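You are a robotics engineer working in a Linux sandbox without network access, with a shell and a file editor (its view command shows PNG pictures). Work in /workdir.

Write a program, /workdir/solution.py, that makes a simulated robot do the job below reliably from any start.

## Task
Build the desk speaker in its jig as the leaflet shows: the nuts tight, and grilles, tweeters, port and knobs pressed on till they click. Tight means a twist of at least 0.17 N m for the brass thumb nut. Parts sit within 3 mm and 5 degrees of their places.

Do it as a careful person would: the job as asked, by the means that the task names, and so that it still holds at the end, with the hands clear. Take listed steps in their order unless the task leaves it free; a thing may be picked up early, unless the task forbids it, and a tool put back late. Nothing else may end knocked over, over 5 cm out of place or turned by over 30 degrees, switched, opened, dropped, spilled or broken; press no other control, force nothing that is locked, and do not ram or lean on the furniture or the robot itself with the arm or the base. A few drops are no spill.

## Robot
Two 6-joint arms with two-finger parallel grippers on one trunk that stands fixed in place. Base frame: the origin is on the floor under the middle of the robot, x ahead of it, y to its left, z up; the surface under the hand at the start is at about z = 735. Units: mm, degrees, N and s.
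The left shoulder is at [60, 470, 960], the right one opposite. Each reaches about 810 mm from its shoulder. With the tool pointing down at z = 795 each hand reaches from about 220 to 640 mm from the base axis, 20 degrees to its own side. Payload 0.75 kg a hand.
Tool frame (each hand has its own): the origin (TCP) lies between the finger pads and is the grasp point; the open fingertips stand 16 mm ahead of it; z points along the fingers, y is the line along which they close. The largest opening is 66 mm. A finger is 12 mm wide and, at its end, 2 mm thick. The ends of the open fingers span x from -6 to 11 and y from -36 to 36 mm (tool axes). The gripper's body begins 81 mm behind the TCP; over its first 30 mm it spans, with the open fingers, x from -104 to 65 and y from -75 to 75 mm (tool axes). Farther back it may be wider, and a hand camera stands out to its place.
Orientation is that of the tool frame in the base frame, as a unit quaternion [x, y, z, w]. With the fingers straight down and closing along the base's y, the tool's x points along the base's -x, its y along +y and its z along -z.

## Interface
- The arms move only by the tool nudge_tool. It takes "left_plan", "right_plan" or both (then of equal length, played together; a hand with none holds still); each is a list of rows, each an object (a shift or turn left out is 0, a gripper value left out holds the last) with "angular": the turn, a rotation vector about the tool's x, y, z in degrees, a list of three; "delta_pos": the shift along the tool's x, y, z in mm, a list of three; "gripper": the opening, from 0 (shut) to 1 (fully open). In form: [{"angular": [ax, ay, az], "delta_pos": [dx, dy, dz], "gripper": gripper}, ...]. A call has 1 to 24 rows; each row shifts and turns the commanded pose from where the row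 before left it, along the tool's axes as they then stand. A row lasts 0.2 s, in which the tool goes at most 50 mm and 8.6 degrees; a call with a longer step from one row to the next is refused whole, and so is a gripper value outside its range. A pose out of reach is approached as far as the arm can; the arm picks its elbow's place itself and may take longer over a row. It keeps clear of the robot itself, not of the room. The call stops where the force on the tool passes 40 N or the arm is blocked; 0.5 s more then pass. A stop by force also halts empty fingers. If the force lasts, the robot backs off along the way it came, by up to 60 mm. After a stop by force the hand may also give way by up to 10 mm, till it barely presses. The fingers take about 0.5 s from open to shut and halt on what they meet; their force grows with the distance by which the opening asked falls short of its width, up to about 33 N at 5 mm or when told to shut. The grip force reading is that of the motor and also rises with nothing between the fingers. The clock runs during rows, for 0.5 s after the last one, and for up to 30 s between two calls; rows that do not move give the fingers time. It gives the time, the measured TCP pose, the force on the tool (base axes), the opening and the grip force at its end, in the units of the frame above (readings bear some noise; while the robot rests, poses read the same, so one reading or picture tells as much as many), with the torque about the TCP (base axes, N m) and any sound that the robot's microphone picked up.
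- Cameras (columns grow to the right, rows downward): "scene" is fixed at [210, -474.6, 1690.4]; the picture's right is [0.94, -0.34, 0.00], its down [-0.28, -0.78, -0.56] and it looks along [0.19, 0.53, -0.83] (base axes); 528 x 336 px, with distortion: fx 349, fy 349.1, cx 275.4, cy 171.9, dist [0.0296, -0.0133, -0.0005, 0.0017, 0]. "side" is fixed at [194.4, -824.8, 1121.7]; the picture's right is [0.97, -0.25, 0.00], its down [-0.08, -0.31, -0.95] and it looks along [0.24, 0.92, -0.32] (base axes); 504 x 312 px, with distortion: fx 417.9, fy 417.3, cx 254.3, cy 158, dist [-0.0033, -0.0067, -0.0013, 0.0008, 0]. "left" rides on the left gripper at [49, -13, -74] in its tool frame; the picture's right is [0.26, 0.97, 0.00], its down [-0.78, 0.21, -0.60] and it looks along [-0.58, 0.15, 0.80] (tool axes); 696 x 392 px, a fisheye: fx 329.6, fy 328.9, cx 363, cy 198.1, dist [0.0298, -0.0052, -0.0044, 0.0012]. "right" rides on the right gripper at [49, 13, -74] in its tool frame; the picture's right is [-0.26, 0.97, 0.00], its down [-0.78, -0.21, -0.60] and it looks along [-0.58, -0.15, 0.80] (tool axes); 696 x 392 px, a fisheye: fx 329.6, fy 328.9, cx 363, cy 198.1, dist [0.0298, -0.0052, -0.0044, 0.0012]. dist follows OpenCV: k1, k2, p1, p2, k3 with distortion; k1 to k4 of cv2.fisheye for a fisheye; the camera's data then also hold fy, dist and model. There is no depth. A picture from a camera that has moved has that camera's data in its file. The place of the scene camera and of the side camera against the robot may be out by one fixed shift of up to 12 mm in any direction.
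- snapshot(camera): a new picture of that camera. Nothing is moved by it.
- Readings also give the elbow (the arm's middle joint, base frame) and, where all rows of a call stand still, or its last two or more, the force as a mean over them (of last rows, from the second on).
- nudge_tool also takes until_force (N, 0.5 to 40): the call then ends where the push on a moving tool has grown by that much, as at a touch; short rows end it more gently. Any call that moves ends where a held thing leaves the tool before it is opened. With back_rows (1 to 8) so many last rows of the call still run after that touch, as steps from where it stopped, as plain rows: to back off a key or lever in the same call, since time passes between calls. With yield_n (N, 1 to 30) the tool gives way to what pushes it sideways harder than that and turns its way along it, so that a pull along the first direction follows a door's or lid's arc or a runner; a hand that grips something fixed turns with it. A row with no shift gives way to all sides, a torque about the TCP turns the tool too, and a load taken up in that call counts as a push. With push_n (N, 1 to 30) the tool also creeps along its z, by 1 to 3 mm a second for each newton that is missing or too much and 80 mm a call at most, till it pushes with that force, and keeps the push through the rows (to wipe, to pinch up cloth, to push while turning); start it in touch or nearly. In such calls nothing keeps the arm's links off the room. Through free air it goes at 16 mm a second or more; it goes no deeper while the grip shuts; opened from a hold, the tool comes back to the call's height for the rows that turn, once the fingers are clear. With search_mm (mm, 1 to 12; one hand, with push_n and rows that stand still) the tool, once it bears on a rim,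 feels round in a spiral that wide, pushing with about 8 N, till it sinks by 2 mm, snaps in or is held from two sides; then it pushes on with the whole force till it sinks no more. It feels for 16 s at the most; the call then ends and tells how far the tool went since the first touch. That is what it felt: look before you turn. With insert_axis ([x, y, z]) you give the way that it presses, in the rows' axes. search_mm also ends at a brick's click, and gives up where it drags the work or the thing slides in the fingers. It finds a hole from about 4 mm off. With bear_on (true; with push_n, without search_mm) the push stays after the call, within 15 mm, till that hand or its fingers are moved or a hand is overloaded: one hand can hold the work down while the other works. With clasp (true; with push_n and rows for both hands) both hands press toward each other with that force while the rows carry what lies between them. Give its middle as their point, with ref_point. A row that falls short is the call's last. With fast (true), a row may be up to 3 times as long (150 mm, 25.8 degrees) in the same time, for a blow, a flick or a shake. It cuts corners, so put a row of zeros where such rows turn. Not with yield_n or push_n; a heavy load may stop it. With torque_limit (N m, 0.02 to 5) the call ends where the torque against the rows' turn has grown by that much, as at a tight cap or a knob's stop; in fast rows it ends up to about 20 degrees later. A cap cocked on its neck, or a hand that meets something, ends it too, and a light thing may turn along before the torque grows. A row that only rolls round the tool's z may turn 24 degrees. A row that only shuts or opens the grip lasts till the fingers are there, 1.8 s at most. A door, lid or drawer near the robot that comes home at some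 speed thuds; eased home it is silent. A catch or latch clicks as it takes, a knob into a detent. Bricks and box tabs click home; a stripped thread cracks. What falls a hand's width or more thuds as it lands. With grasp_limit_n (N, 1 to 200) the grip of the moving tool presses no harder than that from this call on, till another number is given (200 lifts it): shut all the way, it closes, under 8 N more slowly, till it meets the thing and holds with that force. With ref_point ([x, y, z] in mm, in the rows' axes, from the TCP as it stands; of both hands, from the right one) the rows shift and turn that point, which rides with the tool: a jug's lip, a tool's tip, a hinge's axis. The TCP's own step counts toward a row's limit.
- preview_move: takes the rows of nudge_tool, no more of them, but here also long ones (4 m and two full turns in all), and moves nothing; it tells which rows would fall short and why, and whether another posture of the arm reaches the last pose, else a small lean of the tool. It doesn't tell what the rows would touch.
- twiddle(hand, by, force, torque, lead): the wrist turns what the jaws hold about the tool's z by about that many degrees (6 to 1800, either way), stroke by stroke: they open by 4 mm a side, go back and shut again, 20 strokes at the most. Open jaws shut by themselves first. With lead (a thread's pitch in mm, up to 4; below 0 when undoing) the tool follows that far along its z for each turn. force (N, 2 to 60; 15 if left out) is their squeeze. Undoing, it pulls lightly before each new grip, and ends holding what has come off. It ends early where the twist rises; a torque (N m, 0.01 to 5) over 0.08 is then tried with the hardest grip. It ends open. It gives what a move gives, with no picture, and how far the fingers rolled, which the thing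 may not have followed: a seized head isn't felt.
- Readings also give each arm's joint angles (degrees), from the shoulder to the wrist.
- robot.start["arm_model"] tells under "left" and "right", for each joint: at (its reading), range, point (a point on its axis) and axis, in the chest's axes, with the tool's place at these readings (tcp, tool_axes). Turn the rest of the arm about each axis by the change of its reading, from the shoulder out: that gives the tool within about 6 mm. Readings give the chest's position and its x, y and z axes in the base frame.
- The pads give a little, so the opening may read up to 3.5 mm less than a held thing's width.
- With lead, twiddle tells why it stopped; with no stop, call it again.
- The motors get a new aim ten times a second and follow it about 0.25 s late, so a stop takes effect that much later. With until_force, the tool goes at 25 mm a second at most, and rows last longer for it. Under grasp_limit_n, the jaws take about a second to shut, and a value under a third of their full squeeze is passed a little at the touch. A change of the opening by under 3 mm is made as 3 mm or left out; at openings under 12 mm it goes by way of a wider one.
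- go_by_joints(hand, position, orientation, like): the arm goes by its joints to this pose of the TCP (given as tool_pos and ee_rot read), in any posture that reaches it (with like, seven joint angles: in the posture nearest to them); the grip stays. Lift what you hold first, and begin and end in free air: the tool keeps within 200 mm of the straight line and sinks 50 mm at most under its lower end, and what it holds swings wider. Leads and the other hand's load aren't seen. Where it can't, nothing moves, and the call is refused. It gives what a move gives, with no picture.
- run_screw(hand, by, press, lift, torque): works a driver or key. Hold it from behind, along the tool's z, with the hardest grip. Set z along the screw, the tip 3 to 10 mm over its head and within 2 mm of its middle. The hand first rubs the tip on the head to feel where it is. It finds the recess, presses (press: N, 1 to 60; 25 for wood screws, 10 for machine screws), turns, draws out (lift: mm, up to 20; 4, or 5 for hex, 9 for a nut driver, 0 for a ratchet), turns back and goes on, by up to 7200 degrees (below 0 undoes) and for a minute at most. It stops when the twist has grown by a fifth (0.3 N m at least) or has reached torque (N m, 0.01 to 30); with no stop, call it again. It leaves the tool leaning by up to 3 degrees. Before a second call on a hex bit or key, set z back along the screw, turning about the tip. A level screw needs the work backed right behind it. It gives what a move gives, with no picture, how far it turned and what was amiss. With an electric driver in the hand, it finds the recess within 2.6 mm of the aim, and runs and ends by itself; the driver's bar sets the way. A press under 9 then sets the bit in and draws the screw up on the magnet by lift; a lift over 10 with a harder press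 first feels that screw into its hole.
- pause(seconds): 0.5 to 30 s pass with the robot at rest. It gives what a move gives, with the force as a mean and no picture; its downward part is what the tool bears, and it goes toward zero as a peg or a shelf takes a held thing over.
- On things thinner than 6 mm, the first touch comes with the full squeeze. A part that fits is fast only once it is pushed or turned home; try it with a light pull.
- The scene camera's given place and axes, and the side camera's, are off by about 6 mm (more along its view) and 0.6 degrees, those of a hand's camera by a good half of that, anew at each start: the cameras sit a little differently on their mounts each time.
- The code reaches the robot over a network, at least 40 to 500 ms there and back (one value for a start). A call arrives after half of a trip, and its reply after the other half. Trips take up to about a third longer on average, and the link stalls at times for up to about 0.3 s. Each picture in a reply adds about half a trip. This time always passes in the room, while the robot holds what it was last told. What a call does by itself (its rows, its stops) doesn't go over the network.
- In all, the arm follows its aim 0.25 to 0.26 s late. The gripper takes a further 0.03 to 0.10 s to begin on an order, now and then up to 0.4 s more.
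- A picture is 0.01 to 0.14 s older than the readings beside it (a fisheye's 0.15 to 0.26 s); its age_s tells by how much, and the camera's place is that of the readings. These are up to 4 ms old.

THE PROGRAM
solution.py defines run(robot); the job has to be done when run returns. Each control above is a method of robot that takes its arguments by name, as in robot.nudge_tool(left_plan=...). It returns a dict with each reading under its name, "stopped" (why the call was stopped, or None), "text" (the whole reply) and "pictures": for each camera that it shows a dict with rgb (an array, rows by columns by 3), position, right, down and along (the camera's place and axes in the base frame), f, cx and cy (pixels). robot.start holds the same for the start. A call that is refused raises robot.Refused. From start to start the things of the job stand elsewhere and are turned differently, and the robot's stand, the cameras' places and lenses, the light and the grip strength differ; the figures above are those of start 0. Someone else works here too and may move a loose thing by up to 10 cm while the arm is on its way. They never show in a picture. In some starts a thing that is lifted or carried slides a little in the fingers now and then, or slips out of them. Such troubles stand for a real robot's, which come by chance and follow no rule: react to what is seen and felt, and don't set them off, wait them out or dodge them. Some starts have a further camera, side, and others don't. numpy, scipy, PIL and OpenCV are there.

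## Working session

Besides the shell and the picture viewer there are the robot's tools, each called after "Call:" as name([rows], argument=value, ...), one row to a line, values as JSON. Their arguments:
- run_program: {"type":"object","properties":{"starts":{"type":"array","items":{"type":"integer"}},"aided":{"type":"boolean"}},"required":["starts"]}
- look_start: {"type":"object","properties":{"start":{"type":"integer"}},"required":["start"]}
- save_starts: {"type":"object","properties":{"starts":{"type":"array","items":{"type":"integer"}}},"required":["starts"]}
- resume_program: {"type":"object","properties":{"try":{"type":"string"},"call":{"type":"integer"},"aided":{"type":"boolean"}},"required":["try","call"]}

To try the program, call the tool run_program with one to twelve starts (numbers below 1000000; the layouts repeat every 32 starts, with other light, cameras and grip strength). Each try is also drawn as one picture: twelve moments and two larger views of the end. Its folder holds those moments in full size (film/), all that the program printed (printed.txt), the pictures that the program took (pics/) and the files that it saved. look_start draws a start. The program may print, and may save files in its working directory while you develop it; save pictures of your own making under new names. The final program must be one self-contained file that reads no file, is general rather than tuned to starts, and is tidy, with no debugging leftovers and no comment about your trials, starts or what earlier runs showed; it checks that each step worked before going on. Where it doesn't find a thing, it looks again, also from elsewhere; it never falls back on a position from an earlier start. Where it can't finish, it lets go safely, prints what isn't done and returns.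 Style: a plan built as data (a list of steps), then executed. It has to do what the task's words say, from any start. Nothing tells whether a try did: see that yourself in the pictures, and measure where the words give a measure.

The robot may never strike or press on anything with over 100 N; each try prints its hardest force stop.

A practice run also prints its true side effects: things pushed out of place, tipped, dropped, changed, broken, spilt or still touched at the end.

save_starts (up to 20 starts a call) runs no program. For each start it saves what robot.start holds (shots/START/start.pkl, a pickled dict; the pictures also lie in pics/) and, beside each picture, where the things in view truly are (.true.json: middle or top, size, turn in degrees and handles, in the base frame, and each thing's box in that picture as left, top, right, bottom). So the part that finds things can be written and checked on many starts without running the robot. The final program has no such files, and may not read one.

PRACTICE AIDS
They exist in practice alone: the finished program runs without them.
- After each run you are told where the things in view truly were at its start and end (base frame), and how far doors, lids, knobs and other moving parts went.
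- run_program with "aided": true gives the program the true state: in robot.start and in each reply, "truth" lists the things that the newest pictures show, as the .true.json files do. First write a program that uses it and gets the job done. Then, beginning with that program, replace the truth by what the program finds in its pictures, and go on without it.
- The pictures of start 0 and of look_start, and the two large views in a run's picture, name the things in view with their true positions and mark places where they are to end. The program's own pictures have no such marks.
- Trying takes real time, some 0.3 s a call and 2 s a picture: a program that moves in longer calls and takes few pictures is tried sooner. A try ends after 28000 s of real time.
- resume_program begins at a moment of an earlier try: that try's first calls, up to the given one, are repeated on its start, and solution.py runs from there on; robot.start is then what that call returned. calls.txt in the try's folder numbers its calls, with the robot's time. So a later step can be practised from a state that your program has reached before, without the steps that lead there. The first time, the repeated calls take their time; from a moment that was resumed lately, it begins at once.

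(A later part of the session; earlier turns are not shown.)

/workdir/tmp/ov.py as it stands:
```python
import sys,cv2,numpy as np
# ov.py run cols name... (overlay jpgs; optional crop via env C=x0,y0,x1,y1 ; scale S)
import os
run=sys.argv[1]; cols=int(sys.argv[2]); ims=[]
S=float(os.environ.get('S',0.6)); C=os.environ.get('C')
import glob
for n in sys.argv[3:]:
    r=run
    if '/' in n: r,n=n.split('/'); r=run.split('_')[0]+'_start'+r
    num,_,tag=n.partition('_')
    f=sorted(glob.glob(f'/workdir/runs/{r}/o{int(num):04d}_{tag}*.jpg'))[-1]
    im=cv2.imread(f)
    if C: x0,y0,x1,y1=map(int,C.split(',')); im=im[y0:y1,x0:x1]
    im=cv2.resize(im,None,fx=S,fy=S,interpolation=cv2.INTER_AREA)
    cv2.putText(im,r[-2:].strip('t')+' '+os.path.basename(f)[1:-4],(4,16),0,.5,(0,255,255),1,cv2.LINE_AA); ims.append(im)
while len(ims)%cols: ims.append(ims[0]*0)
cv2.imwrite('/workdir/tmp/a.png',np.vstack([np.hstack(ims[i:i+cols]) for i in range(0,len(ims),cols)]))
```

```bash
cd /workdir; for s in 13 17 21; do echo == $s; python tmp/ct.py 014_start$s | cut -c1-1500; done
```

```text
== 13
 |18 lacking []|
18 32s baffle 6.0 lay_in left 0 0 [460.3 452.0 755.0] -90.4 [527.5 126.0 804.0] -90.4 sight(q0.93 -0.8 3.1 1.2 0.3) shut31.4 held(0.77 -0.1 0.3 -0.3 0.4 1.0 2.3) L L f22/22 f18/18 f14/15 f10/10 f6/6 f1/3 f-2/3 seat(q0.90 2.1 0.5 0.8 0.4 -0.1 0.2)
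41 105s nut 14.6 screw_on left 40 60 [369.4 24.4 735.0] 15.0 [576.7 5.6 813.0] -15.4 sight(q0.78 2.5 2.1 -2.1 0) sight(q0.77 0.1 0.4 0.1 0) shut22.2 L L f9/9 f5/6 f1/6 s6 |59 first stroke 60 [0.5 2.2 6.1 1.2 -0.0 -60.7] -0.1| |60 pulled 1.9| seat(q0.71 0.3 0 0.3 0.1 -0.3 0) st(6.3 -0.03) st(6.2 -0.03) st(6.0 -0.07) st(5.9 -0.07) st(5.8 -0.05) st(5.6 0.03) st(5.5 0.01) seat(q0.66 -0.5 0 0.5 0.1 0.1 0) st(5.7 -0.05) st(5.5 -0.04) st(5.4 -0.01) st(5.2 -0.06) st(5.1 -0.03) st(5.0 -0.08) st(4.8 -0.07) seat(q0.67 0.1 0.1 0 -0.1 -0.3 0) st(4.7 -0.11) st(4.5 -0.04) st(4.4 -0.04) st(4.3 -0.04) st(4.1 -0.03) st(4.0 -0.06) st(3.9 -0.06) seat(q0.67 -0.5 0 0.3 0.1 0 0) st(3.9 -0.05) st(3.8 -0.03) st(3.6 -0.01) st(3.5 -0.04) st(3.4 -0.04) st(3.2 -0.08) st(3.1 -0.02) seat(q0.64 -0.2 -0.3 0 0 -0.1 0) st(3.0 -0.09) st(2.8 -0.05) st(2.7 -0.06) st(2.5 0.01) st(2.4 -0.04) st(2.2 -0.06) st(2.1 0.00) seat(q0.64 -0.2 -0.6 0.3 0.1 0.2 0) st(2.2 -0.01) st(2.0 -0.00) t10/-0.06 t20/-0.12 t30/-0.15 t40/-0.15 t50/-0.13 st(1.9 -0.07) t10/-0.14 t20/-0.15 t30/-0.14 t40/-0.15 t50/-0.20 st(1.8 -0.03) t10/-0.19 t20/-0.12 t30/-0.15 t40/-0.14 t50/-0.16 st(1.6 -0.06) t10/-0.11 t20/-0.08 t30/-0.15 t40/-0.16 t50/-0.14 st(1.5 -0.05) t10/-0.15 t20/-0.15 t30/-0.14 t40/-0.08 t50/-0.15 st(1.3 -0.12) seat(q0.63 1.2 -0.8 0.1 -0.1 -0.1 0) t10/-0.08 t20/-0.10 t30/-0.12 t40/-0.13 t50/-0.10 st(1.3 -0.10) t10/-0.11 t20/-0.04 t30/-0.10 t40/-0.10 t50/-0.08 st(1.1 -0.12) t10/-0.02 t20/-0.04 t30/-0.11 t40/-0.12 t50/-0.13 st(1.0 0.
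221 458s nut 3.3 screw_on left 0 240 [313.6 9.6 735.0] -60.0 [478.4 246.4 813.0] 89.5 sight(q0.93 7.3 -0.4 -1.8 0) sight(q0.81 -0.1 0 0.3 0) shut22.6 L L f10/10 f6/6 f2/6 s6 |241 first stroke 240 [2.2 0.6 5.4 -0.0 -0.0 120.4] -0.0| |242 pulled 1.4| seat(q0.49 0.6 -0.2 0.1 0.3 0.9 0) st(5.5 0.03) seat(q0.52 0.5 -0.2 -0.2 0.8 0.3 0) st(4.8 0.01) seat(q0.47 0.6 -0.5 0.3 0.4 0.9 0) st(4.4 0.01) seat(q0.50 0.5 0 -0.5 0.9 0.3 0) st(3.5 0.01) seat(q0.43 0.6 -0.7 0.7 -0.2 1.2 0) st(3.4 0.01) seat(q0.40 0.3 0.3 -1.2 1.3 -0.2 0) st(2.0 -0.01) seat(q0.44 0.6 -0.2 0.3 1.5 -0.9 0) t10/-0.05 t20/0.10 t30/0.04 t40/0.06 t50/0.12 t54/0.01 st(1.6 -0.02) seat(q0.47 0.6 -0.8 0.7 -0.3 1.9 0) t10/0.05 t20/0.02 t30/-0.00 t40/-0.02 t50/0.02 st(1.6 0.03) seat(q0.46 0.4 0.1 -0.9 2.2 0.6 0) t10/0.03 t20/0.06 t30/-0.03 t40/0.02 t50/-0.02 st(0.4 0.14) seat(q0.43 0.3 0.5 -0.8 2.7 0.9 0) t10/0.12 t14/0.19 t18/0.24 t22/0.34
297 611s nut 8.6 set_down right 0 0 [356.4 -184.2 735.0] 45.0 [337.5 -0.0 735.0] 60.0 sight(q0.87 1.7 -6.1 2.4 0) sight(q0.47 -0.4 0.2 1.6 0) shut22.9 f4/4 f-1/3
312 638s nut 3.2 screw_on left 0 225 [338.1 0.8 735.0] -59.9 [578.4 245.7 813.0] 89.5 sight(q0.93 3.1 1.3 -0.8 0) sight(q0.81 0.2 -0.1 -0.1 0) shut24.1 L L f10/10 f6/9 s7 |331 first stroke 225 [-0.0 0.4 6.2 -0.3 0.5 135.6] 0.0| |332 pulled 1.7| seat(q0.49 0.6 -0.7 -0.4 1.1 0.1 0) st(6.1 0.04) st(5.6 0.00) seat(q0.50 0.6 -1.0 0.1 -0.1 1.3 0) st(5.1 0.03) st(4.6 0.00) seat(q0.45 0.6 -0.8 -0.4 1.0 0.8 0) st(3.8 0.03) st(3.2 0.06) seat(q0.43 0.6 -0.8 -0.3 1.6 1.5 0) st(2.5 0.06) t10/0.06 t20/0.03 t30/-0.05 t40/-0.00 t50/0.02 st(1.9 -0.00) seat(q0.39 0.5 -0.6 -0.6 1.7 0.8 0) t10/0.00 t20/0.01 t30/0.00 t40/-0.04 t50/0.05 st(1.0 0.12) t10/0.23 t14/0.18 t18/0.17 t22/0.04 t32/-0.05 t42/0.27
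== 17
 |18 lacking []|
18 32s baffle 9.3 lay_in left 24 0 [458.4 360.8 755.0] -89.7 [530.7 32.7 804.0] -89.7 sight(q0.89 0.6 0.8 -1.3 -0.1) shut31.2 held(0.86 2.2 1.2 0.2 1.2 -4.4 -1.0) L L L f21/24 s20 f16/16 f12/13 f8/8 f3/5 f0/2 f-2/2 seat(q0.85 0.7 -0.4 1.2 0.2 0.4 0.1)
46 112s nut 10.2 screw_on right 28 75 [639.3 -308.4 735.0] 75.0 [581.3 -87.1 813.0] 75.2 sight(q0.85 -0.9 2.1 0.4 0) sight(q0.85 -0.1 -0.7 1.2 0) shut22.4 L L f10/8 f3/6 s6 |63 first stroke 75 [-1.1 0.4 5.9 -0.1 0.4 -75.4] -0.0| |64 pulled 1.3| seat(q0.78 -0.2 0.8 0.5 0.1 0.2 0) st(6.5 -0.05) st(6.3 0.01) st(6.2 -0.06) st(6.0 -0.06) st(5.8 0.01) st(5.6 0.01) seat(q0.74 -0.2 0.6 0.2 -0.2 0.2 0) st(5.6 -0.02) st(5.4 -0.03) st(5.2 -0.01) st(5.1 -0.04) st(4.9 -0.06) st(4.7 -0.03) seat(q0.70 0.2 0.4 0.3 -0.1 0.2 0) st(4.8 -0.02) st(4.6 -0.02) st(4.4 0.02) st(4.2 -0.02) st(4.1 -0.00) st(3.9 0.00) seat(q0.72 0.4 0.2 0 -0.5 0.1 0) st(3.7 -0.02) st(3.5 0.02) st(3.4 -0.02) st(3.2 -0.01) st(3.0 -0.01) st(2.8 -0.00) seat(q0.66 0.5 0.5 -0.1 -0.4 0 0) st(2.6 -0.00) st(2.4 -0.03) st(2.2 -0.04) st(2.0 0.07) t10/-0.03 t20/-0.01 t30/-0.03 t40/-0.06 t50/-0.01 st(1.9 -0.02) t10/-0.05 t20/-0.02 t30/-0.07 t40/-0.01 t50/-0.05 st(1.7 -0.01) seat(q0.65 0.3 -0.1 0.3 -0.5 0.1 0) t10/-0.05 t20/-0.00 t30/-0.04 t40/-0.03 t50/-0.02 st(1.7 -0.01) t10/-0.05 t20/0.03 t30/0.13 t34/0.17 t38/0.22 t42/0.27
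160 354s nut 8.7 screw_on left 20 120 [534.1 212.6 735.0] -60.0 [580.1 152.9 813.0] 30.2 sight(q0.77 1.5 -2.4 -1.5 0) sight(q0.64 -0.2 0 0.8 0) shut23.9 L L f9/7 f2/6 s6 |179 first stroke 120 [0.0 3.2 4.8 -0.5 1.1 -120.3] -0.0| |180 pulled 2.3| seat(q0.38 0 1.0 1.2 0.4 0.7 0) st(5.8 0.01) st(5.6 0.02) |188 SAID nudge_tool stopped in row 12 (left hand): the held thing left the tool; the commanded pose is now the measured one stopped in row 12 (left hand):| st(5.3 -0.02) seat(q0.38 -0.3 1.1 0.2 0.2 -0.3 0) st(5.2 -0.00) st(4.9 0.01) st(4.6 -0.02) seat(q0.40 -0.9 0.5 1.8 0.7 0 0) st(5.6 -0.03) st(5.3 -0.02) st(5.0 -0.00) seat(q0.39 -0.9 0.7 1.2 0 -0.2 0) st(5.5 0.00) st(5.3 -0.00) st(5.0 0.00) seat(q0.40 -0.1 1.4 0.2 0.3 -0.6 0) st(4.9 -0.01) st(4.6 0.00) st(4.3 0.00) seat(q0.39 -0.6 1.0 1.6 0.2 0.1 0) st(5.1 0.04) st(4.8 -0.03) st(4.6 0.02) seat(q0.39 -0.4 1.0 1.2 0.1 -0.3 0) st(5.1 -0.02) st(4.8 0.01) st(4.5 -0.01) seat(q0.43 -0.6 0.8 1.5 -0.2 -0.6 0) st(5.3 -0.01) t10/-0.02 t20/-0.02 t30/0.02 t40/-0.04 t50/-0.01 st(5.0 0.02) t10/0.02 t20/-0.01 t30/-0.04 t40/-0.04 t50/-0.03 st(4.7 0.01) seat(q0.41 -0.2 1.1 0.7 0.5 -0.1 0) t10/-0.01 t20/-0.04 t30/-0.02 t40/-0.05 t50/-0.03 st(5.0 -0.03) t10/-0.02 t20/-0.02 t30/-0.02 t40/-0.03 t50/-0.01 st(4.7 -0.06) t10/-0.04 t20/-0.00 t30/-0.03 t40/-0.05 t50/-0.05 st(4.4 0.03) seat(q0.38 -0.6 0.7 1.5 0 -0.3 0) t10/-0.03 t20/0.00 t30/-0.01 t40/0.01 t50/-0.06 st(5.2 -0.00) t10/0.00 t20/-0.02 t30/0.03 t40/-0.01 t50/-0.02 st(4.9 -0.02) t10/0.04 t20
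392 809s nut 6.9 screw_on left 20 120 [584.4 150.9 831.8] -29.8 [580.1 152.9 813.0] 30.2 sight(q0.75 -5.2 1.0 -12.8 0) sight(q0.72 7.1 -3.0 -9.4 0) shut0.0 |400 LOST nut the fingers missed it| |403 look for nut [572.1 154.3 827.0] True [583.1 150.9 816.3]|
403 827s nut 6.9 screw_on left 20 120 [583.1 150.9 816.3] -30.0 [580.1 152.9 813.0] 30.2 sight(q0.75 -1.2 0.2 1.8 0) sight(q0.69 -1.2 0.1 1.8 0) shut22.4 L L L
== 21
 |18 lacking []|
18 31s nut 6.1 screw_on left 24 180 [307.7 -140.6 735.0] -90.0 [431.8 47.9 813.0] 44.5 sight(q0.68 1.3 1.1 1.8 0) sight(q0.65 -0.2 0.5 0.5 0) shut22.1 L L f10/9 f4/7 s7 |37 first stroke 180 [0.5 1.2 5.6 -1.9 -0.4 179.5] -0.0| |38 pulled 1.2| seat(q0.56 0.2 0.3 0.1 -0.2 -0.5 0) st(6.6 0.00) st(6.2 0.09) seat(q0.57 -0.2 -0.2 0.1 -0.4 -0.1 0) st(5.9 0.09) st(5.4 0.05) seat(q0.57 -0.1 -0.1 -0.1 -0.2 -0.4 0) st(4.9 0.03) st(4.5 0.07) seat(q0.57 -0.1 0.1 -0.2 -0.4 -0.3 0) st(3.9 0.04) st(3.5 0.03) seat(q0.58 0 0.2 -0.3 -0.1 -0.5 0) st(2.9 0.06) st(2.5 0.04) seat(q0.55 -0.1 0.1 -0.1 -0.3 -0.5 0) t10/0.02 t20/-0.06 t30/-0.04 t40/-0.05 t50/-0.01 st(1.9 0.18) t10/0.37
77 215s nut 9.2 screw_on left 28 90 [369.3 -124.7 735.0] -45.0 [531.8 47.1 813.0] -0.4 sight(q0.78 1.7 -1.1 -0.7 0) sight(q0.61 -0.2 0.9 0.5 0) shut23.2 L L f10/9 f5/7 s7 |95 first stroke 90 [0.1 1.2 6.7 1.0 -0.2 -90.6] -0.0| |96 pulled 1.0| seat(q0.60 -0.4 0.5 -0.2 0.1 -0.2 0) |100 SAID nudge_tool stopped in row 6 (left hand): the held thing left the tool; the commanded pose is now the measured one stopped in row 6 (left hand): t| st(6.7 0.11) st(6.5 -0.02) st(6.3 -0.05) st(6.1 -0.01) st(5.9 -0.05) seat(q0.71 -0.2 0.7 0.4 0 -1.1 0) st(6.0 -0.04) st(5.7 -0.04) st(5.5 -0.05) st(5.3 -0.06) st(5.1 -0.02) seat(q0.71 -0.3 0.7 1.2 0.1 -1.4 0) st(5.8 -0.03) st(5.5 -0.04) st(5.3 -0.02) st(5.1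 -0.03) st(4.9 -0.02) seat(q0.74 -0.3 0.6 1.5 0.1 -1.2 0) st(5.7 0.01) st(5.5 -0.07) st(5.3 -0.07) st(5.1 -0.06) st(4.9 -0.05) seat(q0.71 -0.3 0.7 1.5 0.2 -1.4 0) st(5.7 0.02) st(5.5 -0.01) st(5.2 0.01) st(5.0 -0.06) st(4.8 0.04) seat(q0.72 -0.1 0.6 1.5 -0.1 -1.3 0) st(5.6 -0.01) st(5.4 0.00) st(5.2 -0.02) st(5.0 -0.04) t10/-0.01 t20/-0.01 t30/0.03 t40/-0.04 t50/-0.03 st(4.8 0.00) seat(q0.72 -0.2 0.6 1.5 0.2 -1.1 0) t10/-0.03 t20/-0.03 t30/-0.00 t40/-0.04 t50/-0.01 st(5.7 -0.03) t10/-0.00 t20/-0.04 t30/-0.01 t40/-0.05 t50/0.02 st(5.4 -0.04) t10/-0.01 t20/-0.01 t30/-0.04 t40/-0.03 t50/-0.04 st(5.2 -0.03) t10/0.01 t20/-0.01 t30/-0.08 t40/0.00 t50/-0.04 st(5.0 -0.03) t10/-0.00 t20/-0.01 t30/-0.01 t40/0.01 t50/0.02 st(4.8 -0.02) seat(q0.73 -0.3 0.6 1.6 0 -1.2 0) t10/0.02 t20/0.01 t30/0.00 t40/-0.06 t
375 756s nut 8.7 screw_on left 24 90 [534.8 45.9 832.4] -46.0 [531.8 47.1 813.0] -0.4 sight(q0.87 -2.2 2.5 -12.2 0) sight(q0.85 7.0 -5.5 -9.7 0) shut0.0 |383 LOST nut the fingers missed it| |386 look for nut [526.0 54.0 827.6] False [553.7 308.7 735.0]| |389 look for nut [526.0 54.0 827.6] False [553.7 308.7 735.0]| |392 look for nut [530.8 147.5 734.3] False [553.7 308.7 735.0]| |396 look for nut [530.8 -72.5 734.3] False [553.7 308.7 735.0]| |400 look for nut [330.8 147.5 734.3] False [553.7 308.7 735.0]| |404 look for nut [330.8 -72.5 734.3] False [553.7 308.7 735.0]| |408 look for nut [530.8 367.5 734.3] False [553.7 308.7 735.0]| |412 look for nut [530.8 -292.5 734.3] False [553.7 308.7 735.0]| |416 look for nut [330.8 367.5 734.3] False [553.7 308.7 735.0]| |420 look for nut [330.8 -292.5 734.3] False [553.7 308.7 735.0]| |423 look for nut [530.8 -512.5 734.3] False [553.7 308.7 735.0]| |426 look for nut [330.8 -512.5 734.3] False [553.7 308.7 735.0]|
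426 843s nut 4.3 screw_on right 0 225 [601.3 -254.1 735.0] 135.0 [429.9 -192.1 813.0] 149.5
```

```bash
cd /workdir; ls runs/014_start17 | grep -v '^o0' ; ls runs/014_start17/film | head -20; cat tmp/truths.py | head -40; ls runs | grep -v _start
```

```text
calls.txt
film
film.png
log.pkl
pics
printed.txt
solution.py
trace.txt
00_0s.png
01_28s.png
02_99s.png
03_128s.png
04_161s.png
05_203s.png
06_285s.png
07_357s.png
08_448s.png
09_556s.png
10_761s.png
11_850s.png
import json,glob,collections
def things(s):
    out={}
    for f in glob.glob(f'/workdir/shots/{s}/pics/*.true.json'):
        for t in json.load(open(f))['things']:
            out[(t['name'],tuple(t['centre']))]=t
    return list(out.values())
if __name__=='__main__':
    by=collections.defaultdict(list)
    for s in range(32):
        for t in things(s): by[t['name']].append((s,t))
    for n,l in by.items():
        import numpy as np
        c=np.array([t['centre'] for s,t in l])
        print(n,len(l),'min',c.min(0),'max',c.max(0),'sizes',collections.Counter(tuple(t['size']) for s,t in l).most_common(4), set(k for s,t in l for k in t))
    for n in ['front baffle','control amplifier','battery pack','ply divider','damping pad']:
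        print(n,[(s,*map(int,t['centre']),int(t['yaw'])) for s,t in by[n]])
```

View /workdir/runs/014_start17/film.png

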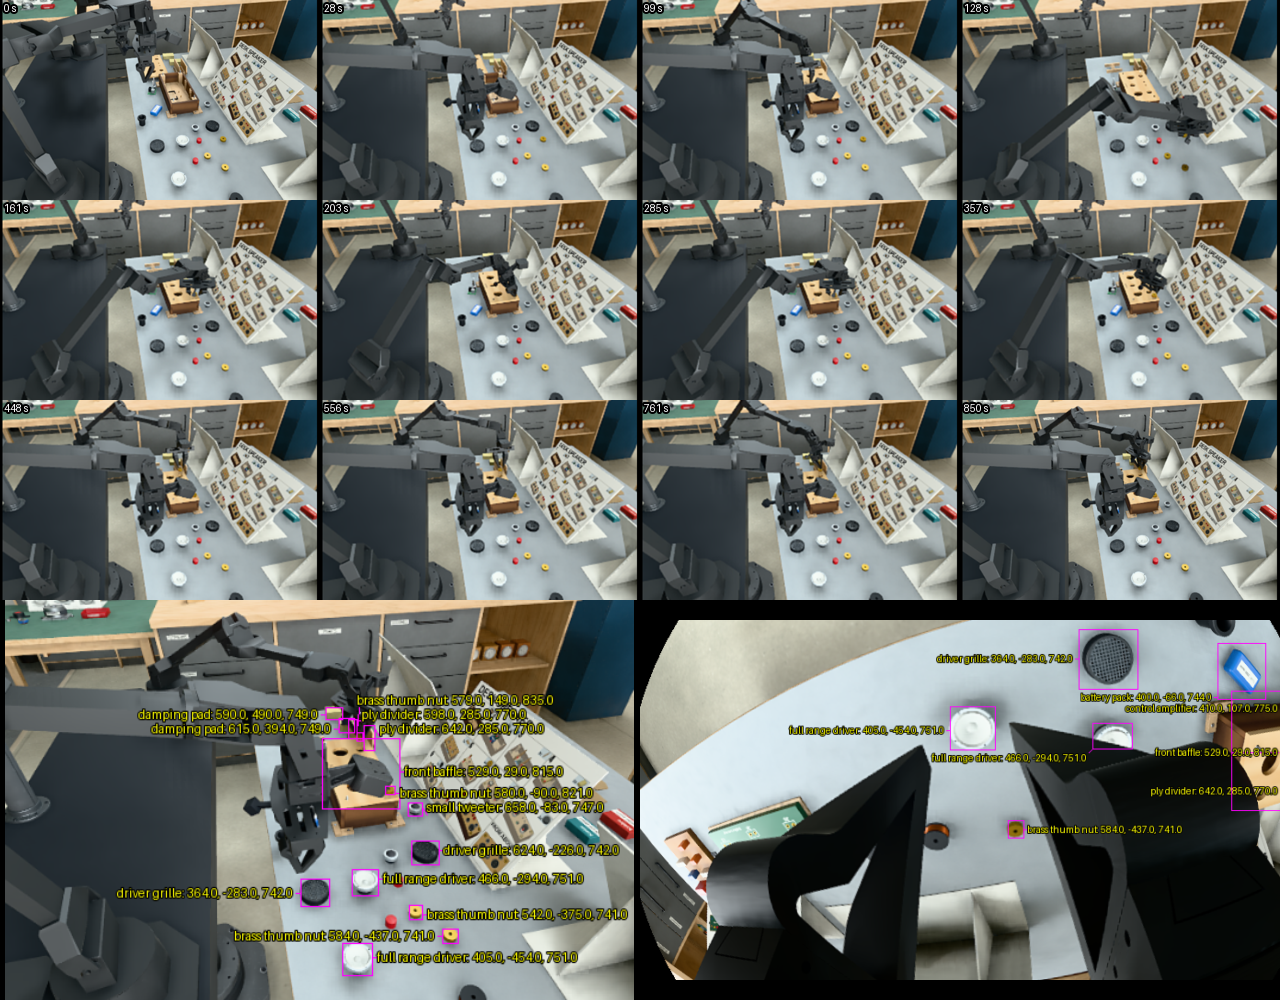

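```bash
cd /workdir; ls runs/014_start17 | grep '^o0' | tr '\n' ' '; S=0.46 python tmp/ov.py 014_start17 2 45_seated 56_host 66_host 175_host 183_host 183_seated
```

```text
o0021_sight.jpg o0029_held.jpg o0029_host.jpg o0031_held.jpg o0031_host.jpg o0033_held.jpg o0033_host.jpg o0046_seated.jpg o0049_sight.jpg o0051_sight.jpg o0056_held.jpg o0056_host.jpg o0058_held.jpg o0058_host.jpg o0067_host.jpg o0067_seated.jpg o0080_host.jpg o0080_seated.jpg o0093_host.jpg o0093_seated.jpg o0106_host.jpg o0106_seated.jpg o0119_host.jpg o0119_seated.jpg o0144_host.jpg o0144_seated.jpg o0164_sight.jpg o0166_sight.jpg o0172_held.jpg o0172_host.jpg o0174_held.jpg o0174_host.jpg o0183_host.jpg o0183_seated.jpg o0190_host.jpg o0190_seated.jpg o0197_host.jpg o0197_seated.jpg o0204_host.jpg o0204_seated.jpg o0211_host.jpg o0211_seated.jpg o0218_host.jpg o0218_seated.jpg o0225_host.jpg o0225_seated.jpg o0232_host.jpg o0232_seated.jpg o0251_host.jpg o0251_seated.jpg o0276_host.jpg o0276_seated.jpg o0301_host.jpg o0301_seated.jpg o0326_host.jpg o0326_seated.jpg o0351_host.jpg o0351_seated.jpg o0376_host.jpg o0376_seated.jpg o0395_sight.jpg o0397_sight.jpg o0403_stray.jpg o0405_sight.jpg o0407_sight.jpg o0413_held.jpg o0413_host.jpg o0415_held.jpg o0415_host.jpg o0417_held.jpg o0417_host.jpg Traceback (most recent call last):
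  File "/workdir/tmp/ov.py", line 11, in <module>
    f=sorted(glob.glob(f'/workdir/runs/{r}/o{int(num):04d}_{tag}*.jpg'))[-1]
      ~~~~~~~~~~~~~~~~~~~~~~~~~~~~~~~~~~~~~~~~~~~~~~~~~~~~~~~~~~~~~~~~~~^^^^
IndexError: list index out of range
```

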